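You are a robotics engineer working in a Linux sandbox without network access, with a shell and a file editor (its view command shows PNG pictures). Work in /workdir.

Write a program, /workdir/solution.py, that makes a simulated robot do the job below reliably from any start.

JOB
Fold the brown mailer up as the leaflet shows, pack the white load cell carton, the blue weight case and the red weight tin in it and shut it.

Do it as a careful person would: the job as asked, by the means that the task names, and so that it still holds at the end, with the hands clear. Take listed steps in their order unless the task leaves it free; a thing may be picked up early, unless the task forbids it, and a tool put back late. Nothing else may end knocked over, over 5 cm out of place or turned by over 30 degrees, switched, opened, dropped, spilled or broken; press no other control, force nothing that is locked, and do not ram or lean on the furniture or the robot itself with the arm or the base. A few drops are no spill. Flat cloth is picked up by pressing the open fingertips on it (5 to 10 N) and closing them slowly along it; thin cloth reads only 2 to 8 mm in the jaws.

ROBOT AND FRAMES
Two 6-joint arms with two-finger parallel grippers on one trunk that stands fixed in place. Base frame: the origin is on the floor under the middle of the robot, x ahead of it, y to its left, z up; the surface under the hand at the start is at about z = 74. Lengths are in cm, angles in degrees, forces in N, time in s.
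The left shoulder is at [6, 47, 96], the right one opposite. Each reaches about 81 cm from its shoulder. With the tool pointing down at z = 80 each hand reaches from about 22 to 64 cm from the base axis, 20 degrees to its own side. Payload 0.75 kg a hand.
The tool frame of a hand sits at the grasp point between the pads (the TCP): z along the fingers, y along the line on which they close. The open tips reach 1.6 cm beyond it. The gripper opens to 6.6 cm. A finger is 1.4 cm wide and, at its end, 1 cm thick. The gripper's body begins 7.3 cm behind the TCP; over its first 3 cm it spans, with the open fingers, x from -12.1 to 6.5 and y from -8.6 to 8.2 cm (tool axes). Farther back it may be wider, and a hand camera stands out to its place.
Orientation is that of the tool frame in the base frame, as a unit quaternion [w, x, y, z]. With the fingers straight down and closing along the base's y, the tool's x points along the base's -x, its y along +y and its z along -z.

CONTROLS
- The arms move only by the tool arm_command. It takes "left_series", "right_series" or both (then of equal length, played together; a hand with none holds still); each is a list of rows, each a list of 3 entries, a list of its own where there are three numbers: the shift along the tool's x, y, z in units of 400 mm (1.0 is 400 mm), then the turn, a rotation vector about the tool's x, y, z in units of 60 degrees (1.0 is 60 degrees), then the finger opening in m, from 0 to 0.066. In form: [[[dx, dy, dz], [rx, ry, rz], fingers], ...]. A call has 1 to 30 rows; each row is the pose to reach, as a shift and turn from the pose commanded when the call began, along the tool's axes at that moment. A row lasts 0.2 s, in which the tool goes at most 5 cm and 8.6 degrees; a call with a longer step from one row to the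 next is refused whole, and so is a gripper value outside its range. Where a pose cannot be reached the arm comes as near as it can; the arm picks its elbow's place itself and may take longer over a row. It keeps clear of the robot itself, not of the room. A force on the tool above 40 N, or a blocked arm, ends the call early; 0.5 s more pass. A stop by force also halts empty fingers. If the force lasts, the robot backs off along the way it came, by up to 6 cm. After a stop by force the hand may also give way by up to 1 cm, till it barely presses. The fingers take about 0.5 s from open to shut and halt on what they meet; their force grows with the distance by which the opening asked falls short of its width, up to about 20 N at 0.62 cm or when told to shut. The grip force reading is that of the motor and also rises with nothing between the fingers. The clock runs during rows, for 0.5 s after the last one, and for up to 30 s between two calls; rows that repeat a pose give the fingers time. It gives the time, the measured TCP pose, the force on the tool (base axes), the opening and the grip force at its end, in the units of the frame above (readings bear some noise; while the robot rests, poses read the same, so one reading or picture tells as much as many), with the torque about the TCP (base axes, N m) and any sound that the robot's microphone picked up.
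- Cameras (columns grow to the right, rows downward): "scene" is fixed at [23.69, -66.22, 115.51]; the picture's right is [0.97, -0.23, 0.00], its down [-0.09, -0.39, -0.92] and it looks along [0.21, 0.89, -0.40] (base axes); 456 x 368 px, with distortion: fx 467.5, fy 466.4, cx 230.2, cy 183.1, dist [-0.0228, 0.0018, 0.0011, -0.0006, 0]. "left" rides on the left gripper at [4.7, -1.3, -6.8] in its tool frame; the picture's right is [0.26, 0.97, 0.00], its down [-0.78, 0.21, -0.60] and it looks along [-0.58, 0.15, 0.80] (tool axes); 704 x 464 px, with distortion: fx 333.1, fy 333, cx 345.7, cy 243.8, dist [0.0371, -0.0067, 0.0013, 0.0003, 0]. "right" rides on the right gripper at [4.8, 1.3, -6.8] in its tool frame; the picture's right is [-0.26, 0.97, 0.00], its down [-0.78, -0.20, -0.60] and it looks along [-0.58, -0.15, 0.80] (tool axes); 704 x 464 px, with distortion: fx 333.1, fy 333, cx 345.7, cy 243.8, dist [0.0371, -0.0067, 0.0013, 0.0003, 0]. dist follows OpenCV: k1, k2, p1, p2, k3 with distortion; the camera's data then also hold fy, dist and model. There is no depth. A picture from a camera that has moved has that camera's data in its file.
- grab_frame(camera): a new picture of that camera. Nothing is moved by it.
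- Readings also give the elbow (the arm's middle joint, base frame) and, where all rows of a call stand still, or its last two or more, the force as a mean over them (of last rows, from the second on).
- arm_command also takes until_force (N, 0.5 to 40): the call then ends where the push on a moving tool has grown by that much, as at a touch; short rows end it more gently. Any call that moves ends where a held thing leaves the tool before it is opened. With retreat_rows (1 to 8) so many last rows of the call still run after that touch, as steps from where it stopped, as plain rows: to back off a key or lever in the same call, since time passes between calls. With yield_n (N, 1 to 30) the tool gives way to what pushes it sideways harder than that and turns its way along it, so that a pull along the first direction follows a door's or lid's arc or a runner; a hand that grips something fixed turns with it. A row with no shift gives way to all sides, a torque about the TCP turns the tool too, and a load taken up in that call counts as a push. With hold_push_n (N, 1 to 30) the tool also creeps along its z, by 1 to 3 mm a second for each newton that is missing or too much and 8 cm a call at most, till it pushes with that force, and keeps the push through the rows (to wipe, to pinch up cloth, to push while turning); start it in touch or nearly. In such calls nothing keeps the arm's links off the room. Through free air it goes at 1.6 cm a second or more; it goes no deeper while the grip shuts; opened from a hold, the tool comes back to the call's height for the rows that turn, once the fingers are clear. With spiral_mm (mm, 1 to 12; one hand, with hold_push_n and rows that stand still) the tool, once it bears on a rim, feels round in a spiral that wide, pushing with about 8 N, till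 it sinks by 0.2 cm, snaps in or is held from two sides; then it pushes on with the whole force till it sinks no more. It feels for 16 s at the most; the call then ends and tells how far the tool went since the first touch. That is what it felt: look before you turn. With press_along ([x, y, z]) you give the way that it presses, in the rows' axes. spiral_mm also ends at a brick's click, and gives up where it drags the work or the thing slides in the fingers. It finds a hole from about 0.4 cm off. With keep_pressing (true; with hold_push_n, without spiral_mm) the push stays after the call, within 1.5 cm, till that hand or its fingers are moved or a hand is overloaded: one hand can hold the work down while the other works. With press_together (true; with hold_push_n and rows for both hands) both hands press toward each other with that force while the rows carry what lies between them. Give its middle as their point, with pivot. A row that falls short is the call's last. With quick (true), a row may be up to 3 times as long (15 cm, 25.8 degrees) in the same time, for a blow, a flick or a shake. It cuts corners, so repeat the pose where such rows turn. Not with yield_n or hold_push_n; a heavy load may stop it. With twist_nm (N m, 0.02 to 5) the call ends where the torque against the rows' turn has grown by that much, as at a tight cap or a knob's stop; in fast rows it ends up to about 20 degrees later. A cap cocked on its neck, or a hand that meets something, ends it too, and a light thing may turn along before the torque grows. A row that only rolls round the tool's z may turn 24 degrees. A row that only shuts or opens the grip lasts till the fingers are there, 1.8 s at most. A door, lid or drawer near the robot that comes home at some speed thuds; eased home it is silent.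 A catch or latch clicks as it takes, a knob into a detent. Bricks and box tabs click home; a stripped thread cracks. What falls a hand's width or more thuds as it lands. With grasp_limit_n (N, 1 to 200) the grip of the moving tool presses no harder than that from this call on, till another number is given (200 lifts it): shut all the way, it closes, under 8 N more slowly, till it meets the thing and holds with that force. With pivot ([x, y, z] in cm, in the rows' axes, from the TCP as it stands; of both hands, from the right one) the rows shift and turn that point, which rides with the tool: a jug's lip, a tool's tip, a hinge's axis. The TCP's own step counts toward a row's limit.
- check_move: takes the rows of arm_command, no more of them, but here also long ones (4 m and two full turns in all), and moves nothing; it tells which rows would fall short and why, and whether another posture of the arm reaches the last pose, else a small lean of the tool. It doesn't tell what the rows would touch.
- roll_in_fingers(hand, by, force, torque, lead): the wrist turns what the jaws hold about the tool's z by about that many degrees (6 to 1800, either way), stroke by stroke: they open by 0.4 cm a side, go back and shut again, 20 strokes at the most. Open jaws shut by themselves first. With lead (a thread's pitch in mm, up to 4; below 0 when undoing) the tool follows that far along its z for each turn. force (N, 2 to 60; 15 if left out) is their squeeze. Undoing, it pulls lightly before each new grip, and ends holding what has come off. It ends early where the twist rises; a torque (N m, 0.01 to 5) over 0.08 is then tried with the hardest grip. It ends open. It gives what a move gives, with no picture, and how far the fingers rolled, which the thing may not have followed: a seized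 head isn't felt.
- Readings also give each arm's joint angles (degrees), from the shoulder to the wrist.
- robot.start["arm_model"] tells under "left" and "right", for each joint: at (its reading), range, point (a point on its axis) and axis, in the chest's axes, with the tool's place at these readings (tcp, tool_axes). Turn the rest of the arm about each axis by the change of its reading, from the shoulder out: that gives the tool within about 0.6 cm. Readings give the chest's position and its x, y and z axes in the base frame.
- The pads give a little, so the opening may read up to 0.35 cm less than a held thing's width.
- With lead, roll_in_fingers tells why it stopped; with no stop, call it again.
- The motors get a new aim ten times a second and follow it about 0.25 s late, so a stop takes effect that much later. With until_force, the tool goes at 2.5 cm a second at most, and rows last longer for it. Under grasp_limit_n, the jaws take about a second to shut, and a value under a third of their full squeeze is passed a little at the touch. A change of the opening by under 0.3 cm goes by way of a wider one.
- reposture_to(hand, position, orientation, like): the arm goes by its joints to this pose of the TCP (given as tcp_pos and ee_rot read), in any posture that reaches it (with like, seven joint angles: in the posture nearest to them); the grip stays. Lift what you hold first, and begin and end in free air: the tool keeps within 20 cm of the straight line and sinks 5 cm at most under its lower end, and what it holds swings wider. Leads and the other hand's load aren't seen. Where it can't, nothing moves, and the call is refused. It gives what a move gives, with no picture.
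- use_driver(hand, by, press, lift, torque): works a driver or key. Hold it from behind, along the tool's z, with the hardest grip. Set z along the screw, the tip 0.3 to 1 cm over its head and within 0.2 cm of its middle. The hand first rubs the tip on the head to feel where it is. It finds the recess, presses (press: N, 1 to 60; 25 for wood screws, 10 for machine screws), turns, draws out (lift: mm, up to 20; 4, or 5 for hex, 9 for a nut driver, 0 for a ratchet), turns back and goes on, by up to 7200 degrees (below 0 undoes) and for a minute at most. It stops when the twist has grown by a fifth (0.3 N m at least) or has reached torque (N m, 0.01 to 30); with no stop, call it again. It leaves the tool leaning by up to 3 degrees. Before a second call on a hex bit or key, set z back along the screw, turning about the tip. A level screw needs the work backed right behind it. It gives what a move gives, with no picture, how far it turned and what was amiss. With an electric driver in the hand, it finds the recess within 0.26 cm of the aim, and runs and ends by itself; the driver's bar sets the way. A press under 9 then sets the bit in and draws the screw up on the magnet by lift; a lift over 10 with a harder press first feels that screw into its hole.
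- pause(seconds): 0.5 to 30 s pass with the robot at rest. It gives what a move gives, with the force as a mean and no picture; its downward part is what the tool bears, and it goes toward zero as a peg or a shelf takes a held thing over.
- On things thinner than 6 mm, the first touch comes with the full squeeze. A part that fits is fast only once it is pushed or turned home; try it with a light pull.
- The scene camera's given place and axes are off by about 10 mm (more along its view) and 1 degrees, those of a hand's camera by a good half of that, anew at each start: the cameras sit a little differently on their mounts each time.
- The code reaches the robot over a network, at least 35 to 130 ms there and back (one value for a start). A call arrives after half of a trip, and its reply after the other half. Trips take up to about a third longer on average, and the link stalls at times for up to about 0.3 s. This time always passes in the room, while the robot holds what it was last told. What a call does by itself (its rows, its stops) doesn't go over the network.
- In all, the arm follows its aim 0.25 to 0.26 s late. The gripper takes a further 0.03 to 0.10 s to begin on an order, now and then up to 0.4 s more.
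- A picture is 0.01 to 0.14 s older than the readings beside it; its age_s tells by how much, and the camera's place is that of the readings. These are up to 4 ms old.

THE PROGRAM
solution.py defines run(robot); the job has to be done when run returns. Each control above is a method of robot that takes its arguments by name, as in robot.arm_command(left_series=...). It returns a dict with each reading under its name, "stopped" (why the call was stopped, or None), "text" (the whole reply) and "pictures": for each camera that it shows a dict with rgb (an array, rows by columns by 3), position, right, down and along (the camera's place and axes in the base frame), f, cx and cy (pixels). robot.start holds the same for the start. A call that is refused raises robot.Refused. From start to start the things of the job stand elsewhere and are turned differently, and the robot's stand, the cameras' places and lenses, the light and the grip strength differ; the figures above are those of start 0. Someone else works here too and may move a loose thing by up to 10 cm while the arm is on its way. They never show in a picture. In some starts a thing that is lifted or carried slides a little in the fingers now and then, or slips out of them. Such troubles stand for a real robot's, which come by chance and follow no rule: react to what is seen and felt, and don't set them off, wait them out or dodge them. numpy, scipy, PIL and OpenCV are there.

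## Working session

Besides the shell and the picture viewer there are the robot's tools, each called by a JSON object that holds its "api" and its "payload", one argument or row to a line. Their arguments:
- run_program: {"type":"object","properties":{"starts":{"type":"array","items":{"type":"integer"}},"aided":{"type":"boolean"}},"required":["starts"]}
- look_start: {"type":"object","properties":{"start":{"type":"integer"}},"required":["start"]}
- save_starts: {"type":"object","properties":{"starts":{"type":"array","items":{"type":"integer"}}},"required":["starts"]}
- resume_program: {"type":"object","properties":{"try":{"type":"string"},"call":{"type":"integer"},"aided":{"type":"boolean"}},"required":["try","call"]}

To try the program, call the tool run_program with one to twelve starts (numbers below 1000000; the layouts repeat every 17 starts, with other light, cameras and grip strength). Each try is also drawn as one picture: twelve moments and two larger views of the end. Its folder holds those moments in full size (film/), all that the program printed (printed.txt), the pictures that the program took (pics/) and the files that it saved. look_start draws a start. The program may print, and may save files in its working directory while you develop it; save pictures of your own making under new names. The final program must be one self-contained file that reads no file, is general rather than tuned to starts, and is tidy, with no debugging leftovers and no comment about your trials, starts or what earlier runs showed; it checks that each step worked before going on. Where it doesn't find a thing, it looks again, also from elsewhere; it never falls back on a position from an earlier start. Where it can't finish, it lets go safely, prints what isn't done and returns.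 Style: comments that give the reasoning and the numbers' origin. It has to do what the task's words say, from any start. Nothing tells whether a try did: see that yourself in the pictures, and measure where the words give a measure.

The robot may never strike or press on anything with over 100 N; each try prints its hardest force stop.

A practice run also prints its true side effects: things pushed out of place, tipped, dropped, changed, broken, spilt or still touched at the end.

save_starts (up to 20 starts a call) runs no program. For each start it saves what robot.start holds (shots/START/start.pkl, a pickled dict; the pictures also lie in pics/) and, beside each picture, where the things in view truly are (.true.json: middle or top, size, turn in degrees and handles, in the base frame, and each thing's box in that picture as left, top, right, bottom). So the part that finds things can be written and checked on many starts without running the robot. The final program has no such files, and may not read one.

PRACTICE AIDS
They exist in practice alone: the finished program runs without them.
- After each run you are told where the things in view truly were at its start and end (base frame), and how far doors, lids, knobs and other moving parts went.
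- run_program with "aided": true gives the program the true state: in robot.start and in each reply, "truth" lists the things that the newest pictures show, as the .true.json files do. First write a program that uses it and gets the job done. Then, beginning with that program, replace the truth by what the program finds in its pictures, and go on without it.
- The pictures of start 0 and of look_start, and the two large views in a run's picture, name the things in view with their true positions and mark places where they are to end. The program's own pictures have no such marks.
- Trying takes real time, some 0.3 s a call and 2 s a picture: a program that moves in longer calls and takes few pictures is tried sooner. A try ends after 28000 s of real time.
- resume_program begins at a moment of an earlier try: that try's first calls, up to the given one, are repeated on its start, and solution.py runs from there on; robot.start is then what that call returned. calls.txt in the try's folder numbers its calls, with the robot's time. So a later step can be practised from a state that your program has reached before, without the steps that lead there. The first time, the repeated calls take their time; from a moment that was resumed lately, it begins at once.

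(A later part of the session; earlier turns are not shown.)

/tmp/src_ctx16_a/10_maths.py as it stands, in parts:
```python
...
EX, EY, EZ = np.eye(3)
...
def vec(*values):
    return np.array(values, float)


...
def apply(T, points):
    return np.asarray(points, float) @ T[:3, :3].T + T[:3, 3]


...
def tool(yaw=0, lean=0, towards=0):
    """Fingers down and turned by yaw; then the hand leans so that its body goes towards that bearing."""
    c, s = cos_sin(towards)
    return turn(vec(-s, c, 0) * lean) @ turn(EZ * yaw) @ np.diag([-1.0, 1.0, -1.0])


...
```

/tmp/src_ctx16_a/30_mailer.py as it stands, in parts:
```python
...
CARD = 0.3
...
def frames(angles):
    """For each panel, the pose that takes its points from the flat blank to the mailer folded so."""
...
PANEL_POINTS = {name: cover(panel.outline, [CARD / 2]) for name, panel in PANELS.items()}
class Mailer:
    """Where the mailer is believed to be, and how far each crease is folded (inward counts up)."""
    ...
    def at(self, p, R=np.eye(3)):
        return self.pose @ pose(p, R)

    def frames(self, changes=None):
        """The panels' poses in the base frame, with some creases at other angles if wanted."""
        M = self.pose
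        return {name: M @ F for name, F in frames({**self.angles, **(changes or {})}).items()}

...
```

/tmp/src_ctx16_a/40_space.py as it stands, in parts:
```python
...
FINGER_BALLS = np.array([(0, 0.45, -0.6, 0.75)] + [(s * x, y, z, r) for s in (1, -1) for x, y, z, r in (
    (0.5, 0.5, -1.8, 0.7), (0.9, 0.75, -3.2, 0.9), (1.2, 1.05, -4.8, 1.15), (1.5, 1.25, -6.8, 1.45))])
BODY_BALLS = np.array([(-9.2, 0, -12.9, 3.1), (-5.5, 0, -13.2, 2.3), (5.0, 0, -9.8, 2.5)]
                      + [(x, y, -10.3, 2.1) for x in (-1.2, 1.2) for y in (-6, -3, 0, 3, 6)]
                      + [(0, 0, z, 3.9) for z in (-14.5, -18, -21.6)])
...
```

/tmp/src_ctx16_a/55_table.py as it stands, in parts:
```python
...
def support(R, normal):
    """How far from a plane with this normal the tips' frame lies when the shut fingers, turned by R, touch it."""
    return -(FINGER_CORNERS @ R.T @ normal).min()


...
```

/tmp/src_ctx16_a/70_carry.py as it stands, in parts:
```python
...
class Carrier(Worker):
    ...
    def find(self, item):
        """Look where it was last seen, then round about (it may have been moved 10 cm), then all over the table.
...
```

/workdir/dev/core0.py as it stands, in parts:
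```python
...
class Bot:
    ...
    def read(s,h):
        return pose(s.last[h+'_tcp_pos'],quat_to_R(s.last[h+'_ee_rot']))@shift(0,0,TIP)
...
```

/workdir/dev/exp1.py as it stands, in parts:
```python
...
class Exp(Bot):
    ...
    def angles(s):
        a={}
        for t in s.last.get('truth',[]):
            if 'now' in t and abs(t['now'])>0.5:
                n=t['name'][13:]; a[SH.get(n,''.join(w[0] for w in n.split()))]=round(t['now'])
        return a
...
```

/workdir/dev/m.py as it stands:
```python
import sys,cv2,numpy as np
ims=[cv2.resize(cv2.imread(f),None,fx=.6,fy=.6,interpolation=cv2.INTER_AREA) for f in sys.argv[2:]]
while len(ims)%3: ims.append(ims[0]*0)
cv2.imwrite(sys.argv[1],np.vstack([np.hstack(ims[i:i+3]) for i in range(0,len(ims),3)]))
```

```bash
cd /workdir; cat > dev/sl.sh <<'E'
#!/bin/bash
python3 - "$1" <<'P'
import sys,re
for l in open('/workdir/runs/'+sys.argv[1]+'/log.txt'):
    l=re.sub(r' +',' ',l.rstrip())
    m=re.search(r'\w ([rl]) \[',l)
    if m and 'dM' in l:
        h=m.group(1).upper(); head,tail=l.rsplit('] ',1)
        l=head.replace('[ ','[')+'] '+' '.join(t[1:].replace('outer','o').replace('inner','i').replace('top','t') for t in sorted(tail.split()[1:],key=lambda t:'otifb'.find(t[1])) if t[0]==h and '=' in t)
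    print(l[:150])
P
E
dev/sl.sh 087_start165 | head -75 | cut -c1-140
```

```text
 838 make_w l [-2.1 5.8 0.3] e [0. 0.8 -0. ] F [9 -4 14] g 0.0 24 o [-1 0 -2] dM [-1.4 1.3 0.8] o=0 t=0 i=-0
 touch l rise 0.04 e [ 0.1 0.1 -0.1] Fz 21
 845 #357 look r [0.88] [0.1 0.1 0.2] [40.1 6.7 1.8] [-0.2 -0. -0.2]
 851 square r [4.6 -8.3 6.8] e [0. 0.2 0.1] F [1 2 2] g 0.0 26 o [1 -3 22] dM [0.2 0. 0.2] o=-0 t=0 fear=89 bear=88
 854 square r [3.5 -9. 5.5] e [-0.1 -0.5 -0.2] F [9 8 0] g 0.0 26 o [1 -3 21] dM [0.2 0. 0.2] o=0 t=0 fear=89 bear=84
 856 square r [3.6 -8.6 8.6] e [0.1 -0.2 -0. ] F [2 1 -4] g 0.0 26 o [0 -2 22] dM [0.2 0. 0.2] o=0 t=0 fear=89 bear=83
 858 square r [-4.7 -8.7 6.8] e [-0.2 -0.2 0.1] F [2 1 2] g 0.0 25 o [1 -3 22] dM [0.2 0. 0.2] o=0 t=0 i=-0 fear=89 bear=83
 862 square r [-4.4 -8.9 5.4] e [-0.8 -0.4 -0.3] F [-12 -15 13] g 0.0 26 o [1 -2 22] dM [0.3 0. 0.2] o=0 t=0 i=-0 fear=90 bear=83
 863 square r [-3.5 -8.3 8.8] e [0. 0.2 0.2] F [4 5 -4] g 0.0 26 o [1 -2 22] dM [0.3 0. 0.2] o=0 t=0 fear=89 bear=83
 touch r rise -0.06 e [-0.2 -0.1 0. ] Fz 7
 875 catch_ r [-0.4 -21.6 -0. ] e [-0.4 0.3 0. ] F [-6 -11 4] g 0.0 26 o [0 -1 24] dM [0.3 0.1 0.2] o=0 t=0 i=-0
 876 catch_ r [-0.4 -21.6 -0. ] e [-0.4 -0. 0. ] F [-7 -13 8] g 0.0 26 o [1 -1 23] dM [0.3 0.1 0.2] o=0 t=0 i=-0
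 878 catch_ r [-0.2 -21.5 0.1] e [-0.2 0.1 0.1] F [0 -7 -1] g 0.0 26 o [0 0 24] dM [0.3 0.1 0.2] o=1 t=0 i=-0
 880 raise_ r [-0.2 -21.4 0.9] e [-0.2 0.2 -0.1] F [6 0 -3] g 0.0 26 o [0 6 24] dM [0.3 0.1 0.2] o=2 t=2 i=2
 882 raise_ r [-0.2 -21.3 1.8] e [-0.2 0. 0.2] F [5 -3 -4] g 0.0 25 o [1 6 25] dM [0.2 -0.1 0.2] o=-0 t=10 i=10
 884 raise_ r [-0.1 -20.7 2.4] e [-0.1 -0.1 0.2] F [-2 -9 5] g 0.0 26 o [0 8 26] dM [0.2 -0.1 1.2] o=-0 t=14 i=16
 885 raise_ r [-0.1 -18.8 2.3] e [-0.1 0.4 0.3] F [-4 -5 3] g 0.0 26 o [2 4 24] dM [0.2 -0.1 1.2] o=13 t=10 i=11 bear=83
 887 raise_ r [0.3 -17.5 2.4] e [0.3 0.2 0.6] F [-6 -9 5] g 0.0 25 o [0 6 27] dM [0.2 -0.1 1.2] o=7 t=24 i=18 bear=83
 888 raise_ r [0.3 -16.9 4.3] e [0.3 0.2 0.7] F [-1 -4 -4] g 0.0 25 o [0 8 27] dM [0.3 -0.1 1.2] o=25 t=16 i=9 fear=89 bear=83
 890 raise_ r [0.1 -15.7 5.8] e [0.1 0.5 0.7] F [3 0 -5] g 0.0 26 o [-3 7 25] dM [0.3 -0.1 1.2] o=39 t=14 i=8 fear=89 bear=84
 891 raise_ r [-0.2 -14.5 7.1] e [-0.2 0.5 0.6] F [2 0 -5] g 0.0 26 o [-2 4 23] dM [0.3 -0. 1.2] o=50 t=14 i=8 fear=89 bear=85
 892 raise_ r [-0.2 -13. 8.2] e [-0.2 0.5 0.6] F [-6 -5 2] g 0.0 26 o [-2 3 24] dM [0.3 -0. 1.2] o=61 t=13 i=8 fear=89 bear=86
 894 raise_ r [0. -11.9 8.4] e [0. -0. 0.1] F [-5 -6 0] g 0.0 26 o [0 4 26] dM [0.3 -0. 1.2] o=69 t=13 i=8 fear=89 bear=87
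 895 raise_ r [0. -10.1 8.8] e [0. -0. 0.1] F [-5 -6 0] g 0.0 25 o [0 2 26] dM [0.3 -0. 1.2] o=81 t=13 i=8 fear=89 bear=88
 896 raise_ r [0.1 -8.7 8.6] e [0.1 -0.1 0. ] F [-6 -6 2] g 0.79 0 o [0 2 26] dM [0.3 -0. 1.2] o=90 t=17 i=10 fear=90 bear=90
 898 raise_ r [0.1 -8.4 8.4] e [0.1 0.1 0.2] F [-7 -8 2] g 1.7 0 o [0 3 25] dM [0.3 -0. 1.2] o=90 t=23 i=14 fear=90 bear=90
 900 raise_ r [0.1 -8.4 8.1] e [0.1 0.1 0.4] F [-4 -4 4] g 2.53 0 o [1 1 24] dM [0.3 -0. 1.2] o=90 t=28 i=16 fear=90 bear=90
 901 raise_ r [0.1 -8.4 7.5] e [0.1 0.1 0.3] F [-4 -5 4] g 3.37 1 o [0 1 24] dM [0.3 -0. 1.2] o=90 t=38 i=17 fear=90 bear=90
 903 raise_ r [0.1 -8.6 7. ] e [0.1 -0.2 0.2] F [-2 -2 3] g 4.2 0 o [-2 2 26] dM [0.3 -0. 1.2] o=88 t=51 i=16 fear=90 bear=89
 904 raise_ r [0.1 -8.5 6.4] e [0.1 -0.3 0. ] F [-5 -6 3] g 4.66 0 o [-2 0 25] dM [0.3 -0. 1.2] o=88 t=60 i=15 fear=90 bear=89
 905 raise_ r [0.1 -8.2 5.9] e [0.1 -0.3 -0. ] F [-3 -4 5] g 4.63 0 o [0 0 27] dM [0.3 -0. 1.2] o=90 t=69 i=15 fear=90 bear=90
 906 raise_ r [0.2 -8.1 5.5] e [0.2 -0.3 0. ] F [-4 -5 7] g 4.66 1 o [1 -4 24] dM [0.3 -0. 1.2] o=90 t=72 i=21 fear=90 bear=90
 908 stroke r [0.3 -7.5 5.6] e [0.3 -0.2 0.8] F [-11 -13 14] g 3.68 0 o [-2 0 21] dM [0.3 -0. 1.2] o=89 t=75 i=19 fear=90 bear=89
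 916 stroke r [0.5 -7. 5.6] e [0.5 0.2 1.7] F [-7 -10 18] g 3.6 0 o [5 -1 0] dM [0.5 0.4 1.2] o=90 t=73 i=20 fear=90 bear=90
While trying to lock the right wall: the right wall does not roll in.
 926 #403 look r [0.92] [0.1 0.1 0.2] [40.4 12.6 -1.1] [-0.3 -0. -0.1] Router 50/51 Rtop 82/42 Rinner 92/8
 touch l rise -0.22 e [-0. 0.1 -0.1] Fz 21
 947 #411 look r [0.79] [0.1 0.1 0.2] [40.2 12.6 -0.8] [-0.4 0. 0.2]
 954 #414 look r [0.8] [0.1 0.1 0.2] [40.4 12.7 -0.9] [-0.2 0.1 0.1] Router 50(1) Rinner 95/8
 !! 416 ['row 10 (left hand): FORCE at 40 N (the readings are fr']
 959 make_w l [-0.8 1.5 0.4] e [0. 0. 0.] F [0 0 0] g 0.0 0 o [0 1 0] dM [-0.5 -2.3 -0.1] o=0 t=0 i=-0
While trying to lock the right wall: stopped in row 10 (left hand): the force on the tool passed its limit at 40 N (the readings are from af
 968 #422 look r [0.91] [0.1 0.1 0.2] [39.7 10.5 -0.8] [-0.2 0.1 0.2] Rinner 97/8
 touch l rise -0.17 e [ 0.2 0.2 -0.1] Fz 23
 980 #431 look r [0.83] [0.1 0.1 0.2] [39.6 10.5 -0.9] [-0.3 0.1 0.1]
 985 #434 look r [0.93] [0.1 0.1 0.2] [39.6 10.5 -0.8] [-0.3 0.1 0.2] Router 47(2)
 990 make_w l [-0.2 2.9 0.3] e [0.9 1.1 -0.1] F [1 13 24] g 0.0 0 o [-7 -5 1] dM [-0. -1.1 -0.2] o=0 t=0 i=-0
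 touch l rise -0.06 e [ 0.1 0.1 -0. ] Fz 20
 996 #441 look r [0.88] [0.1 0.1 0.2] [39. 8.8 0.2] [-0.3 -0.1 0.2]
1004 roll_s r [0.2 -9.2 7.1] e [0.2 1.1 2.1] F [-5 -4 20] g 6.41 0 o [-2 -1 20] dM [0.3 0.1 -0.2] o=-0 t=71 i=22 fear=89 bear=88
1006 stroke r [0.1 -9.3 6.8] e [0.1 0.3 1. ] F [-3 -2 8] g 5.95 0 o [-2 1 23] dM [0.3 0.1 -0.2] o=-0 t=73 i=22 fear=89 bear=88
1008 stroke r [0.1 -8.4 6.6] e [0.1 0.1 0.2] F [-4 -2 14] g 5.9 0 o [-1 -1 21] dM [0.3 0.1 -0.2] o=-0 t=80 i=23 fear=89 bear=88
1010 stroke r [0.2 -8. 5.5] e [0.2 -0.2 -0.8] F [-3 -2 6] g 4.94 0 o [-2 0 22] dM [0.3 0.1 -0.2] o=-0 t=88 i=22 fear=89 bear=88
1012 stroke r [0.2 -8. 4.6] e [0.2 -0.7 -1.3] F [-5 -6 3] g 3.97 0 o [-3 1 22] dM [0.3 0.1 -0.2] o=3 t=92 i=21 fear=89 bear=88
1013 stroke r [0.2 -8.3 3.1] e [0.2 -0.9 -1.6] F [-5 -6 5] g 3.7 0 o [-2 0 22] dM [0.3 0.1 -0.2] o=-0 t=99 i=21 fear=89 bear=88
1021 stroke r [0. -8.1 2.3] e [0. -0.9 -1.6] F [-3 -3 4] g 3.55 0 o [3 -1 -1] dM [0.1 -0.6 0.8] o=-0 t=110 i=21 fear=89 bear=88
1022 stroke r [0. -7.9 1.3] e [0. -0.7 -1.4] F [-6 -7 3] g 3.55 0 o [3 0 -1] dM [-0. -0.9 0.8] o=-0 t=121 i=20 fear=89 bear=88
1024 stroke r [0.1 -8. 0.3] e [0.1 -0.6 -1.2] F [-7 -11 4] g 3.22 0 o [3 -1 -2] dM [0.1 -1.1 0.8] o=1 t=130 i=19 fear=92 bear=93
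1026 stroke r [0.2 -8.1 0.6] e [0.2 -0.3 -0.8] F [10 14 -2] g 2.32 0 o [3 0 -1] dM [0.1 -1. 0.8] o=4 t=129 i=17 fear=94 bear=94
1028 stroke r [0.2 -8.7 0.6] e [0.2 -0.4 -1. ] F [8 12 -1] g 1.33 0 o [3 0 0] dM [0.1 -0.9 1.8] o=2 t=129 i=17 fear=91 bear=92
1033 stroke r [0.3 -9.1 0.7] e [0.3 -0.6 -0.9] F [7 8 0] g 0.32 0 o [2 -1 -1] dM [0.2 -0.7 0.8] o=2 t=129 i=16 fear=91 bear=91
1035 stroke r [0.1 -9.4 0.3] e [0.1 -0.9 -1.3] F [4 6 2] g 0.36 2 o [2 -1 -1] dM [-0.1 -1.9 1.8] o=9 t=135 i=17 fear=100 bear=102
1037 stroke r [0.1 -9.5 0.2] e [0.1 -1. -1.4] F [3 3 8] g 0.4 2 o [1 0 0] dM [-0.1 -2. 1.8] o=9 t=135 i=17 fear=100 bear=101
1038 stroke r [0.1 -9.6 0.2] e [0.1 -1.1 -1.2] F [-9 -10 28] g 0.79 0 o [2 0 -1] dM [-0.1 -2. 1.8] o=2 t=135 i=17 fear=96 bear=97
1040 stroke r [0.3 -9.1 0.3] e [0.3 -0.8 -1.1] F [-8 -10 7] g 1.3 0 o [2 0 0] dM [0.1 -1.7 1.8] o=2 t=135 i=16 fear=95 bear=97
1042 latch r [0.2 -8.8 0.3] e [0.2 -0.5 -1.1] F [1 2 2] g 6.57 0 o [2 -1 0] dM [-0. -3.8 1.8] o=-0 t=134 i=17 fear=93 bear=95
1044 latch r [0.2 -9.8 8.2] e [0.2 -0.4 -1.2] F [0 2 -4] g 6.58 0 o [1 0 0] dM [-0. -3.9 1.8] o=16 t=80 i=10 fear=89 bear=88
 1048 #465 look r [0.88] [0.1 0.1 0.2] [38.7 4.9 2.1] [-0.3 0. 0.1] Lfear 84/77 Router 18 Rtop 51 Rinner 40/10
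 touch l rise -0.24 e [ 0. 0.5 -0. ] Fz 25
 1076 #474 look r [0.79] [0.1 0.1 0.2] [38.8 4.9 2.1] [-0.2 -0. 0.1] Lfear 83/77
 1080 #477 look r [0.79] [0.1 0.1 0.2] [38.7 4.8 2.2] [-0.3 -0.1 0.2] Lfear 83/77 Router 19(2)
1085 make_w l [1.1 6.8 0.3] e [0.2 0.9 -0.1] F [0 -10 15] g 0.03 1 o [6 3 -1] dM [1.4 1.9 1.8] o=0 t=-0 i=-0
 touch l rise 0.01 e [ 0. 0.2 -0.1] Fz 23
 1091 #484 look r [0.88] [0.1 0.1 0.2] [39.8 6.7 4. ] [-0.4 -0. 0. ] Lfear 83/74
1100 square r [4.4 -8.7 6.6] e [-0.1 -0.1 -0.2] F [1 1 2] g 0.02 25 o [0 -2 23] dM [0.4 0. -0. ] o=17 t=80 i=10 fear=89 bear=88Traceback (most recent call last):
  File "<stdin>", line 8, in <module>
BrokenPipeError: [Errno 32] Broken pipe
```

```bash
cd /workdir; ls -d runs/07[5-9]* runs/08*; for r in $(ls -d runs/07[5-9]* runs/08[0-5]* | xargs -n1 basename); do echo "== $r"; dev/sl.sh $r 2>/dev/null | grep -E "raise_ r|stroke r" | awk '/raise_/{a[n++]=$0} /stroke/{if(!d){for(i=n-7;i<n;i+=2)print a[i]; print; d=1}}' | cut -c1-130; done
```

```text
runs/075_start142
runs/076_start142
runs/077_start10
runs/077_start12
runs/077_start2
runs/077_start3
runs/078_start148
runs/079_start148
runs/080_start148
runs/081_start148
runs/082_start138
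runs/083_start138
runs/084_start138
runs/085_start138
runs/086_start154
runs/086_start155
runs/086_start156
runs/086_start159
runs/086_start163
runs/086_start165
runs/087_start165
== 075_start142
== 076_start142
== 077_start10
== 077_start12
== 077_start2
== 077_start3
== 078_start148
== 079_start148
== 080_start148
== 081_start148
== 082_start138
== 083_start138
== 084_start138
== 085_start138
```

```bash
cd /workdir; ls runs/087_start165/pics | wc -l; ls runs/087_start165/pics | head -30; ls runs/087_start165/; grep -n -i "leaflet" -r dev/*.py | head -3; ls start0 start0/pics
```

```text
98
399_right.json
399_right.png
400_scene.json
400_scene.png
406_right.json
406_right.png
407_scene.json
407_scene.png
443_right.json
443_right.png
453_right.json
453_right.png
454_scene.json
454_scene.png
461_right.json
461_right.png
462_scene.json
462_scene.png
464_right.json
464_right.png
465_scene.json
465_scene.png
472_right.json
472_right.png
473_scene.json
473_scene.png
481_right.json
481_right.png
482_scene.json
482_scene.png
calls.txt
film
film.png
log.txt
pics
printed.txt
solution.py
dev/clr.py:42:    add(np.where(Q[:,2]<100,65+(Q[:,2]-74)*0.25-Q[:,0],9),body,'leaflet')
start0:
pics

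start0/pics:
000_left.json
000_left.png
000_right.json
000_right.png
000_scene.json
000_scene.png
```

```bash
cd /workdir; for r in 079_start148 080_start148 081_start148 082_start138 083_start138 084_start138 085_start138; do echo "== $r"; ls runs/$r | tr '\n' ' '; echo; grep -cE "raise" runs/$r/log.txt; done; grep -E "raise|stroke" runs/082_start138/log.txt | head -40 | sed 's/  */ /g' | cut -c1-150
```

```text
== 079_start148
calls.txt film film.png pics printed.txt solution.py 
== 080_start148
calls.txt film film.png pics printed.txt solution.py 
== 081_start148
calls.txt film film.png pics printed.txt solution.py 
== 082_start138
calls.txt ck_sides.pkl film film.png pics printed.txt solution.py 
== 083_start138
calls.txt ck_sides.pkl film film.png log.txt pics printed.txt solution.py 
38
== 084_start138
calls.txt film film.png log.txt pics printed.txt solution.py 
16
== 085_start138
calls.txt ck_sides.pkl film film.png log.txt pics printed.txt solution.py 
10grep: runs/079_start148/log.txt: No such file or directory
grep: runs/080_start148/log.txt: No such file or directory
grep: runs/081_start148/log.txt: No such file or directory
grep: runs/082_start138/log.txt: No such file or directory
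grep: runs/082_start138/log.txt: No such file or directory
```

```bash
cd /workdir; python dev/m.py /tmp/a.png runs/087_start165/pics/443_right.png runs/087_start165/pics/453_right.png; python -c "
import cv2
a=cv2.imread('/tmp/a.png'); print(a.shape)"
```

```text
(278, 1266, 3)
```

View /tmp/a.png

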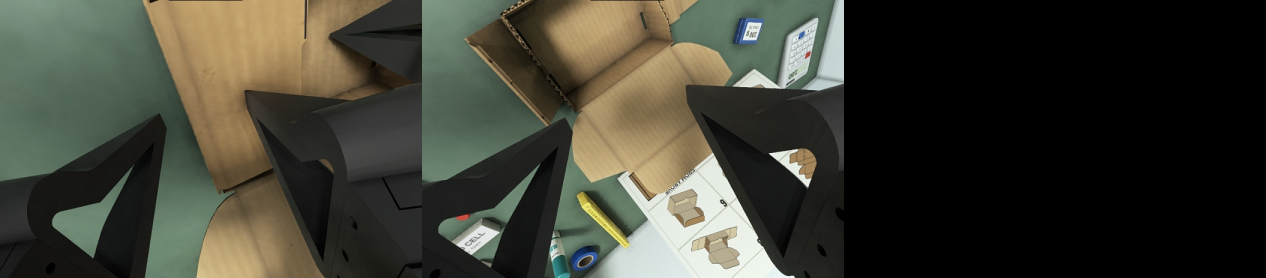

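```bash
cd /workdir; sed -i "s#open('/workdir/runs/'+sys.argv\[1\]+'/log.txt')#open([p for p in ('/workdir/runs/'+sys.argv[1]+'/'+n for n in ('log.txt','printed.txt')) if __import__('os').path.exists(p)][0])#" dev/sl.sh; for r in 081_start148 082_start138 083_start138; do echo "== $r"; dev/sl.sh $r 2>/dev/null | grep -E " (raise_|stroke) r" | sed -n 11,24p | cut -c1-130; done
```

```text
== 081_start148
== 082_start138
 857 raise_ r [0.2 -12.1 7.7] e [0.2 -0.1 -0.3] F [-6 -8 1] g 0.36 0 o [-1 -1 10] dM [0.1 1.6 -1.8] o=62 t=6 i=5
 858 raise_ r [0.2 -11.2 8. ] e [0.2 -0.3 -0.2] F [-5 -8 3] g 1.15 0 o [-2 -2 8] dM [0.1 1.6 -1.8] o=71 t=5 i=4
 859 raise_ r [-0.1 -10. 7.8] e [-0.1 -0.2 -0.3] F [-6 -7 1] g 1.9 0 o [-4 0 6] dM [0.1 1.6 -1.8] o=82 t=5 i=4
 861 raise_ r [-0.1 -9. 7.4] e [-0.1 -0.3 -0.4] F [-6 -8 2] g 2.62 0 o [-2 -2 8] dM [0.2 1.6 -1.8] o=90 t=6 i=5
 862 raise_ r [0. -8.8 7.1] e [0. -0.3 -0.2] F [-6 -10 5] g 3.45 0 o [-1 -1 7] dM [0.2 1.6 -1.8] o=90 t=16 i=10
 863 raise_ r [0. -8.6 6.7] e [0. -0.2 -0.1] F [-7 -8 6] g 4.17 0 o [-1 -2 8] dM [0.2 1.6 -1.8] o=90 t=34 i=11
 865 raise_ r [0.1 -8.4 6.2] e [0.1 -0.2 -0.2] F [-5 -7 4] g 4.59 0 o [2 -4 7] dM [0.2 1.6 -1.8] o=90 t=52 i=10
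 866 raise_ r [0.1 -8.1 5.7] e [0.1 -0.2 -0.2] F [-8 -10 6] g 4.59 0 o [-2 -2 8] dM [0.2 1.6 -1.8] o=90 t=66 i=9
 868 raise_ r [0.2 -7.9 5.4] e [0.2 -0.2 -0. ] F [-3 -5 7] g 4.62 0 o [-1 -2 8] dM [0.2 1.6 -1.8] o=90 t=82 i=8
== 083_start138
 859 raise_ r [0.2 -9.2 9.6] e [0.2 -0.2 -0.3] F [-6 -8 0] g 0.0 18 o [-2 0 24] dM [0.1 -0. 0.4] o=83 t=16 i=7
 860 raise_ r [0.1 -8.3 9.4] e [0.1 -0.2 -0.1] F [-6 -7 1] g 0.9 0 o [-5 2 24] dM [0.1 -0. 0.4] o=90 t=18 i=8
 862 raise_ r [0.1 -8. 9. ] e [0.1 -0. 0. ] F [-6 -7 1] g 2.07 0 o [-4 2 24] dM [0.1 -0. 0.4] o=90 t=24 i=12
 863 raise_ r [0.1 -7.9 8.4] e [0.1 0. 0.1] F [-5 -7 3] g 2.97 0 o [-4 2 23] dM [0.1 -0. 0.4] o=90 t=30 i=15
 864 raise_ r [0.1 -7.9 7.7] e [0.1 -0. 0. ] F [-5 -5 4] g 4.04 0 o [-4 0 22] dM [0.1 -0. 0.4] o=90 t=40 i=16
 865 raise_ r [0. -8. 6.9] e [0. -0.2 -0.2] F [-6 -7 2] g 4.98 0 o [-4 0 26] dM [0.1 -0. 0.4] o=87 t=56 i=16
 867 raise_ r [0. -7.9 6.2] e [0. -0.2 -0.2] F [-2 -2 4] g 5.55 0 o [-1 -3 24] dM [0.1 -0. 0.4] o=89 t=65 i=14
 869 raise_ r [0. -7.6 5.5] e [0. -0.3 -0.3] F [-6 -6 4] g 5.55 0 o [0 -3 23] dM [0.1 -0. 0.4] o=90 t=75 i=13
 870 raise_ r [0. -7.4 5.1] e [0. -0.1 -0.1] F [2 0 5] g 5.55 0 o [-3 -1 23] dM [0.1 -0. 0.4] o=90 t=81 i=13
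```

```bash
cd /workdir; sed 's/  */ /g' runs/087_start165/log.txt | sed -n 1,36p | sed -E 's/F \[[^]]*\] g [0-9.]+ [0-9-]+ o \[[^]]*\]//; s/L(outer|top|inner)[=~]-?[0-9]+//g; s/  */ /g' | cut -c1-170
```

```text
 838 make_w l [-2.1 5.8 0.3] e [ 0. 0.8 -0. ] dM [-1.4 1.3 0.8] 0 front=85 back=83 Rfear=89 Rbear=88
 touch l rise 0.04 e [ 0.1 0.1 -0.1] Fz 21
 845 #357 look r [0.88] [0.1 0.1 0.2] [40.1 6.7 1.8] [-0.2 -0. -0.2] 
 851 square r [ 4.6 -8.3 6.8] e [0. 0.2 0.1] dM [0.2 0. 0.2] 0 front=90 back=82 Rfear=89 Rbear=88 Router=-0 Rtop=0
 854 square r [ 3.5 -9. 5.5] e [-0.1 -0.5 -0.2] dM [0.2 0. 0.2] 0 front=90 back=92 Rfear=89 Rbear=84 Router=0 Rtop=0
 856 square r [ 3.6 -8.6 8.6] e [ 0.1 -0.2 -0. ] dM [0.2 0. 0.2] 0 front=90 back=91 Rfear=89 Rbear=83 Router=0 Rtop=0
 858 square r [-4.7 -8.7 6.8] e [-0.2 -0.2 0.1] dM [0.2 0. 0.2] 0 front=90 back=91 Rfear=89 Rbear=83 Router=0 Rtop=0 Rinner=-0
 862 square r [-4.4 -8.9 5.4] e [-0.8 -0.4 -0.3] dM [0.3 0. 0.2] 0 front=92 back=91 Rfear=90 Rbear=83 Router=0 Rtop=0 Rinner=-0
 863 square r [-3.5 -8.3 8.8] e [0. 0.2 0.2] dM [0.3 0. 0.2] 0 front=92 back=91 Rfear=89 Rbear=83 Router=0 Rtop=0 Rinner~-0
 touch r rise -0.06 e [-0.2 -0.1 0. ] Fz 7
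 875 catch_ r [ -0.4 -21.6 -0. ] e [-0.4 0.3 0. ] dM [0.3 0.1 0.2] 0 front=92 back=91 Rfear~89 Rbear~83 Router=0 Rtop=0 Rinner=-0
 876 catch_ r [ -0.4 -21.6 -0. ] e [-0.4 -0. 0. ] dM [0.3 0.1 0.2] 0 front=92 back=91 Rfear~89 Rbear~83 Router=0 Rtop=0 Rinner=-0
 878 catch_ r [ -0.2 -21.5 0.1] e [-0.2 0.1 0.1] dM [0.3 0.1 0.2] 0 front=92 back=91 Rfear~89 Rbear~83 Router=1 Rtop=0 Rinner=-0
 880 raise_ r [ -0.2 -21.4 0.9] e [-0.2 0.2 -0.1] dM [0.3 0.1 0.2] 0 front=92 back=91 Rfear~89 Rbear~83 Router=2 Rtop=2 Rinner=2
 882 raise_ r [ -0.2 -21.3 1.8] e [-0.2 0. 0.2] dM [ 0.2 -0.1 0.2] 0 front=92 back=91 Rfear~89 Rbear~83 Router=-0 Rtop=10 Rinner=10
 884 raise_ r [ -0.1 -20.7 2.4] e [-0.1 -0.1 0.2] dM [ 0.2 -0.1 1.2] 0 front=92 back=91 Rfear~89 Rbear~83 Router=-0 Rtop=14 Rinner=16
 885 raise_ r [ -0.1 -18.8 2.3] e [-0.1 0.4 0.3] dM [ 0.2 -0.1 1.2] 0 front=92 back=91 Rfear~89 Rbear=83 Router=13 Rtop=10 Rinner=11
 887 raise_ r [ 0.3 -17.5 2.4] e [0.3 0.2 0.6] dM [ 0.2 -0.1 1.2] 0 front=92 back=91 Rfear~89 Rbear=83 Router=7 Rtop=24 Rinner=18
 888 raise_ r [ 0.3 -16.9 4.3] e [0.3 0.2 0.7] dM [ 0.3 -0.1 1.2] 0 front=92 back=90 Rfear=89 Rbear=83 Router=25 Rtop=16 Rinner=9
 890 raise_ r [ 0.1 -15.7 5.8] e [0.1 0.5 0.7] dM [ 0.3 -0.1 1.2] 0 front=92 back=89 Rfear=89 Rbear=84 Router=39 Rtop=14 Rinner=8
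 891 raise_ r [ -0.2 -14.5 7.1] e [-0.2 0.5 0.6] dM [ 0.3 -0. 1.2] 0 front=92 back=88 Rfear=89 Rbear=85 Router=50 Rtop=14 Rinner=8
 892 raise_ r [ -0.2 -13. 8.2] e [-0.2 0.5 0.6] dM [ 0.3 -0. 1.2] 0 front=92 back=88 Rfear=89 Rbear=86 Router=61 Rtop=13 Rinner=8
 894 raise_ r [ 0. -11.9 8.4] e [ 0. -0. 0.1] dM [ 0.3 -0. 1.2] 0 front=92 back=87 Rfear=89 Rbear=87 Router=69 Rtop=13 Rinner=8
 895 raise_ r [ 0. -10.1 8.8] e [ 0. -0. 0.1] dM [ 0.3 -0. 1.2] 0 front=92 back=87 Rfear=89 Rbear=88 Router=81 Rtop=13 Rinner=8
 896 raise_ r [ 0.1 -8.7 8.6] e [ 0.1 -0.1 0. ] dM [ 0.3 -0. 1.2] 0 front=92 back=87 Rfear=90 Rbear=90 Router=90 Rtop=17 Rinner=10
 898 raise_ r [ 0.1 -8.4 8.4] e [0.1 0.1 0.2] dM [ 0.3 -0. 1.2] 0 front=92 back=87 Rfear=90 Rbear=90 Router=90 Rtop=23 Rinner=14
 900 raise_ r [ 0.1 -8.4 8.1] e [0.1 0.1 0.4] dM [ 0.3 -0. 1.2] 0 front=92 back=87 Rfear=90 Rbear=90 Router=90 Rtop=28 Rinner=16
 901 raise_ r [ 0.1 -8.4 7.5] e [0.1 0.1 0.3] dM [ 0.3 -0. 1.2] 0 front=92 back=87 Rfear=90 Rbear=90 Router=90 Rtop=38 Rinner=17
 903 raise_ r [ 0.1 -8.6 7. ] e [ 0.1 -0.2 0.2] dM [ 0.3 -0. 1.2] 0 front=92 back=87 Rfear=90 Rbear=89 Router=88 Rtop=51 Rinner=16
 904 raise_ r [ 0.1 -8.5 6.4] e [ 0.1 -0.3 0. ] dM [ 0.3 -0. 1.2] 0 front=92 back=87 Rfear=90 Rbear=89 Router=88 Rtop=60 Rinner=15
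 905 raise_ r [ 0.1 -8.2 5.9] e [ 0.1 -0.3 -0. ] dM [ 0.3 -0. 1.2] 0 front=92 back=87 Rfear=90 Rbear=90 Router=90 Rtop=69 Rinner=15
 906 raise_ r [ 0.2 -8.1 5.5] e [ 0.2 -0.3 0. ] dM [ 0.3 -0. 1.2] 0 front=92 back=87 Rfear=90 Rbear=90 Router=90 Rtop=72 Rinner=21
 908 stroke r [ 0.3 -7.5 5.6] e [ 0.3 -0.2 0.8] dM [ 0.3 -0. 1.2] 0 front=92 back=87 Rfear=90 Rbear=89 Router=89 Rtop=75 Rinner=19
 916 stroke r [ 0.5 -7. 5.6] e [0.5 0.2 1.7] dM [0.5 0.4 1.2] 0 front=92 back=87 Rfear=90 Rbear=90 Router=90 Rtop=73 Rinner=20
While trying to lock the right wall: the right wall does not roll in.
 926 #403 look r [0.92] [0.1 0.1 0.2] [40.4 12.6 -1.1] [-0.3 -0. -0.1] Router 50/51 Rtop 82/42 Rinner 92/8
```

View /workdir/runs/087_start165/pics/443_right.png

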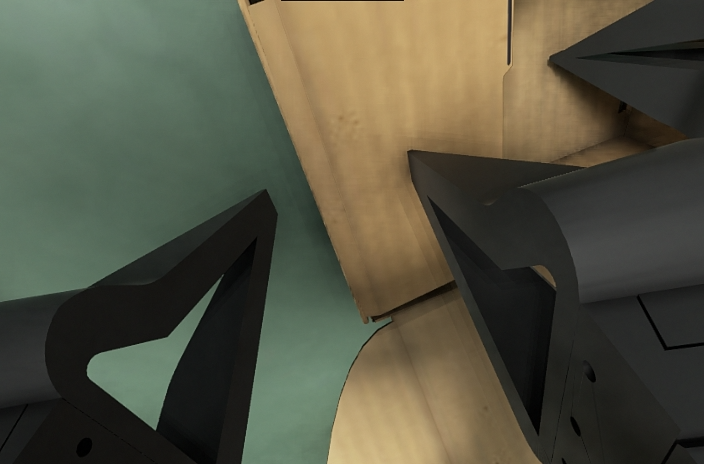

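```bash
cd /workdir; cat src/40_space.py; grep -n "def tool" -A8 src/10_maths.py; python dev/m.py /tmp/a.png runs/087_start165/pics/399_right.png runs/087_start165/pics/406_right.png;  python dev/m.py /tmp/b.png runs/087_start165/pics/400_scene.png runs/087_start165/pics/407_scene.png
```

```text
# ---------------------------------------------------------------------------------------------- free space

# Rows of x, y, z and radius in the tips' frame: balls that cover one finger (y from its pad), and the rest
# of the hand: the jaws' rail, the block that reaches to x = -11.7, the camera and the wrist.
FINGER_BALLS = np.array([(0, 0.45, -0.6, 0.75)] + [(s * x, y, z, r) for s in (1, -1) for x, y, z, r in (
    (0.5, 0.5, -1.8, 0.7), (0.9, 0.75, -3.2, 0.9), (1.2, 1.05, -4.8, 1.15), (1.5, 1.25, -6.8, 1.45))])
BODY_BALLS = np.array([(-9.2, 0, -12.9, 3.1), (-5.5, 0, -13.2, 2.3), (5.0, 0, -9.8, 2.5)]
                      + [(x, y, -10.3, 2.1) for x in (-1.2, 1.2) for y in (-6, -3, 0, 3, 6)]
                      + [(0, 0, z, 3.9) for z in (-14.5, -18, -21.6)])
FOREARM_RADIUS = 3.5
SELF_MARGIN = 2.0  # the robot itself refuses to come closer to its other arm or its stand
STAND_FRONT, STAND_TOP = 18.0, 83.0
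FAR_LIMIT = 65.0  # the arms work short of the table's far side, where tall things such as the leaflet stand


def arm_balls(arm, q, grip, cargo=()):
    """The centres (postures, balls, 3) and radii of balls round the hand, its cargo and the forearm."""
    fingers = FINGER_BALLS + vec(0, grip / 2, 0, 0)
    balls = np.vstack([BODY_BALLS, fingers, fingers * vec(1, -1, 1, 1), *cargo])
    L = links(arm.hand, np.atleast_2d(q) + arm.offset)
    hand = balls[:, :3] @ L.tip[:, :3, :3].transpose(0, 2, 1) + L.tip[:, None, :3, 3]
    wrist, elbow = L.origins[:, 3:4], L.origins[:, 2:3]
    forearm = wrist + (elbow - wrist) * steps(0, 1, 7)[:, None]
    return apply(arm.base, np.concatenate([hand, forearm], 1)), np.r_[balls[:, 3], [FOREARM_RADIUS] * 7]


class Space:
    """The room that one arm has among the obstacles' points, beside the other arm and short of the wall at y = end."""

    def __init__(self, arm, other, points, end, grip, cargo=()):
        self.arm, self.end, self.grip, self.cargo = arm, end, grip, cargo
        self.tree = cKDTree(np.vstack([points[points[:, 2] > TABLE + 0.45], (0, 0, 0)]))  # flat card counts as table
        centres, self.other_radii = arm_balls(other, other.q, other.grip)
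        self.other_centres = centres[0]

    def clearance(self, q, touching=()):
        """The least clearance at each posture; three degrees from a joint's end count as one cm.

        touching names what the fingers are meant to meet: the 'table', 'things' or both.
        """
        centres, radii = arm_balls(self.arm, q, self.grip, self.cargo)
        x, y, z = np.moveaxis(centres, -1, 0)
        rooms = {'things': self.tree.query(centres, distance_upper_bound=9)[0] - CARD / 2, 'table': z - TABLE - CARD}
        for kind in touching:
            rooms[kind][:, len(BODY_BALLS):-7] = 9
        room = np.minimum(*rooms.values())
        other = cdist(centres.reshape(-1, 3), self.other_centres) - self.other_radii
        stand = np.hypot(np.maximum(x - STAND_FRONT, 0), np.maximum(z - STAND_TOP, 0))
        robot = np.minimum(other.min(1).reshape(x.shape), stand) - SELF_MARGIN
        far = FAR_LIMIT + (z - TABLE) / 4 - x
        far[:, len(BODY_BALLS):-7] += 8  # the fingers may follow an item that has been put there
        room = np.minimum.reduce([room, robot, far, self.end - y]) - radii
        # With the wrist sharply bent, the hand's block can meet its own forearm.
        own = np.linalg.norm(centres[:, :1] - centres[:, -7:], axis=-1).min(1) - radii[0] - FOREARM_RADIUS
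        # Its base and upper arm are taken as an upright post of 9 cm radius at the shoulder.
        post = np.hypot(x - 6, y - 47 * SIDE[self.arm.hand]) - 9 - SELF_MARGIN - radii
        return np.minimum.reduce([room.min(1), own, post[:, :-7].min(1), joint_margin(np.atleast_2d(q)) / 3])

    def stride(self, qa, qb, pace=3.5):
        """Postures from qa to qb by the joints, close enough to be rows."""
        tips = self.arm.place(np.vstack([qa, steps(qa, qb, 6)]))
        distance, angle = np.max([gap(A, B) for A, B in zip(tips, tips[1:])], 0) * 6
        return steps(qa, qb, math.ceil(max(distance / pace, angle / 7.2, 0.1)))

    def route(self, goal, rng, margin):
        """Corners of a clear way to the goal: the shortest through raised and random postures, or None."""
        ends = [self.arm.q, goal]
        nodes = list(ends)
        for q in ends:
            T = self.arm.place(q)
            nodes += [self.arm.joints(shift(0, 0, up) @ T @ shift(0, 0, -back))
                      for up, back in ((4, 0), (9, 0), (16, 0), (0, 4), (4, 8))]
        for spread in (10, 20, 35):
            bases = np.array(nodes[:12])[rng.integers(12, size=(2, 150))]
            samples = bases[0] + (bases[1] - bases[0]) * rng.random((150, 1))
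            samples += rng.normal(size=(150, 6)) * spread * vec(0.7, 0.7, 0.7, 1, 1, 1.3)
            nodes += list(samples[self.clearance(samples) > margin + 1][:30])
            # A leg may be as tight as its ends are: the way begins and ends close to the work.
            needs = np.minimum(self.clearance(np.array(nodes)) - 0.15, margin)
            cost = cdist(*[np.array(nodes) * vec(1, 1, 0.8, 0.4, 0.5, 0.4)] * 2) + 6
            cost *= 1 + (margin - np.minimum.outer(needs, needs)) / 2
            barred = np.flatnonzero(needs[2:] < 0.4 * margin) + 2
            cost[barred], cost[:, barred] = 0, 0
            checked = set()
            for _ in range(120):
                after = dijkstra(cost, indices=1, return_predecessors=True)[1]
                if after[0] < 0:
                    break
                chain = [0]
                while chain[-1] != 1:
                    chain.append(after[chain[-1]])
                for a, b in set(zip(chain, chain[1:])) - checked:
                    leg = self.stride(nodes[a], nodes[b], 1.2)
                    done = np.linalg.norm(self.arm.place(leg)[:, :3, 3] - self.arm.place(
                        np.array([nodes[a], nodes[b]]))[:, None, :3, 3], axis=-1)
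                    if (self.clearance(leg) < np.minimum((needs[[a, b], None] + done / 8).min(0), margin)).any():
                        cost[a, b] = cost[b, a] = 0
                        break
                    checked.add((a, b))
                else:
                    return [nodes[k] for k in chain]
        return None
104:def tool(yaw=0, lean=0, towards=0):
105-    """Fingers down and turned by yaw; then the hand leans so that its body goes towards that bearing."""
106-    c, s = cos_sin(towards)
107-    return turn(vec(-s, c, 0) * lean) @ turn(EZ * yaw) @ np.diag([-1.0, 1.0, -1.0])
108-
109-
110-def steps(start, end, count):
111-    """count even steps from start (left out) to end."""
112-    return np.linspace(np.asarray(start, float), np.asarray(end, float), count + 1)[1:]
```

View /workdir/runs/087_start165/pics/406_right.png

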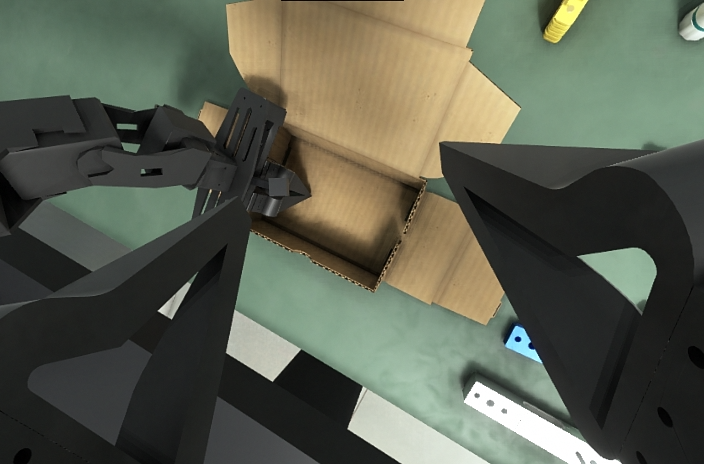

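```bash
cd /workdir; cat dev/base.py | head -30; cat > /tmp/c1.py <<'E'
import glob
exec(''.join(open(f).read() for f in sorted(glob.glob('/workdir/src/[0-9]*.py'))))
np.set_printoptions(suppress=True,precision=2,linewidth=150)
m=Mailer((0,0,0)); m.angles.update({'front':85,'back':85,'lid':-48,'left front ear':87,'left back ear':87,'right front ear':87,'right back ear':87})
def room(spot,R,ch={}):
    T=m.at((*spot,CARD+support(R,EZ)),R)
    f=FINGER_BALLS; b=np.vstack([BODY_BALLS,f,f*vec(1,-1,1,1)]); c=apply(T,b[:,:3]); out={}
    for n,F in m.frames(ch).items():
        if n=='base': continue
        P=apply(F,PANEL_POINTS[n]); d=cdist(c,P).min(1)-b[:,3]-.15
        if d.min()<2.5: out[n]=(round(d.min(),2),int(d.argmin()))
    return out
for spot in [(0,4),(-.7,4.5),(-1,5.5),(0,3),(0,2.5)]:
    for R in [(90,22,92),(90,15,92)]:
        print(spot,R,room(spot,tool(*R)))
print(room((0,0),tool(90,22,92),{'right outer':90,'right top':75,'right inner':15}))
E
python /tmp/c1.py
```

```text
import numpy as np, cv2, math
from scipy.spatial.transform import Rotation as Rot

def quat_to_R(q):
    return Rot.from_quat([q[1], q[2], q[3], q[0]]).as_matrix()
def R_to_quat(R):
    x,y,z,w = Rot.from_matrix(R).as_quat()
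    return [float(w),float(x),float(y),float(z)]
DOWN = np.diag([-1.,1,-1])
def rz(d): return Rot.from_euler('z',d,degrees=True).as_matrix()
def ry(d): return Rot.from_euler('y',d,degrees=True).as_matrix()
def rx(d): return Rot.from_euler('x',d,degrees=True).as_matrix()
class Bot:
    def __init__(s, robot):
        s.r=robot; s.last=robot.start
        s.cmd={h:(np.array(s.last[h+'_tcp_pos'],float),quat_to_R(s.last[h+'_ee_rot'])) for h in('left','right')}
        s.grip={h:s.last[h+'_gripper_width'] for h in('left','right')}
    def move(s,h,p,R,g=None,step=3.0,**kw):
        p=np.array(p,float)
        p0,R0=s.cmd[h]
        if g is not None: s.grip[h]=g
        rv=Rot.from_matrix(R0.T@R).as_rotvec()
        n=max(1,int(math.ceil(max(np.linalg.norm(p-p0)/step,np.degrees(np.linalg.norm(rv))/8))))
        poses=[(p0+(p-p0)*k/n,R0@Rot.from_rotvec(rv*k/n).as_matrix()) for k in range(1,n+1)]
        for i in range(0,n,20):
            p0,R0=s.cmd[h]
            rows=[[list(map(float,R0.T@(q-p0)/40)),list(map(float,np.degrees(Rot.from_matrix(R0.T@Q).as_rotvec())/60)),min(0.066,s.grip[h]/100)] for q,Q in poses[i:i+20]]
            s.last=s.r.arm_command(**{h+'_series':rows},**kw)
            s.cmd[h]=poses[i:i+20][-1]
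        return s.last
(0, 4) (90, 22, 92) {'front': (np.float64(1.55), 7), 'back': (np.float64(1.65), 3), 'lid': (np.float64(1.25), 3), 'left front ear': (np.float64(0.04), 24), 'left back ear': (np.float64(0.13), 33), 'left wing': (np.float64(1.02), 3)}
(0, 4) (90, 15, 92) {'front': (np.float64(2.0), 7), 'back': (np.float64(2.05), 3), 'lid': (np.float64(1.33), 3), 'left front ear': (np.float64(0.74), 24), 'left back ear': (np.float64(0.78), 33), 'left wing': (np.float64(1.33), 3)}
(-0.7, 4.5) (90, 22, 92) {'front': (np.float64(1.7), 7), 'back': (np.float64(1.85), 3), 'lid': (np.float64(1.85), 3), 'left front ear': (np.float64(-0.41), 24), 'left back ear': (np.float64(0.18), 32), 'left wing': (np.float64(1.44), 3)}
(-0.7, 4.5) (90, 15, 92) {'front': (np.float64(2.05), 7), 'back': (np.float64(2.14), 3), 'lid': (np.float64(1.79), 3), 'left front ear': (np.float64(0.19), 24), 'left back ear': (np.float64(0.67), 32), 'left wing': (np.float64(1.74), 3)}
(-1, 5.5) (90, 22, 92) {'front': (np.float64(2.11), 7), 'back': (np.float64(2.27), 3), 'lid': (np.float64(2.36), 8), 'left front ear': (np.float64(-0.94), 23), 'left back ear': (np.float64(-0.35), 32), 'left outer': (np.float64(2.05), 30), 'left wing': (np.float64(1.62), 3)}
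(-1, 5.5) (90, 15, 92) {'front': (np.float64(2.18), 7), 'back': (np.float64(2.29), 3), 'lid': (np.float64(2.24), 3), 'left front ear': (np.float64(-0.44), 23), 'left back ear': (np.float64(-0.04), 32), 'left outer': (np.float64(2.22), 30), 'left wing': (np.float64(1.93), 3)}
(0, 3) (90, 22, 92) {'front': (np.float64(1.52), 7), 'back': (np.float64(1.62), 3), 'lid': (np.float64(1.02), 3), 'left front ear': (np.float64(0.69), 24), 'left back ear': (np.float64(0.75), 33), 'left wing': (np.float64(1.01), 3)}
(0, 3) (90, 15, 92) {'front': (np.float64(2.01), 7), 'back': (np.float64(2.06), 3), 'lid': (np.float64(1.32), 3), 'left front ear': (np.float64(1.48), 24), 'left back ear': (np.float64(1.51), 33), 'left wing': (np.float64(1.43), 3)}
(0, 2.5) (90, 22, 92) {'front': (np.float64(1.52), 7), 'back': (np.float64(1.62), 3), 'lid': (np.float64(1.01), 3), 'left front ear': (np.float64(1.1), 24), 'left back ear': (np.float64(1.15), 33), 'left wing': (np.float64(1.01), 3)}
(0, 2.5) (90, 15, 92) {'front': (np.float64(2.0), 7), 'back': (np.float64(2.04), 3), 'lid': (np.float64(1.34), 3), 'left front ear': (np.float64(1.9), 24), 'left back ear': (np.float64(1.93), 33), 'left wing': (np.float64(1.58), 3)}
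{'front': (np.float64(1.52), 7), 'back': (np.float64(1.62), 3), 'lid': (np.float64(1.02), 3), 'left wing': (np.float64(1.99), 3), 'right inner': (np.float64(2.17), 28)}
```

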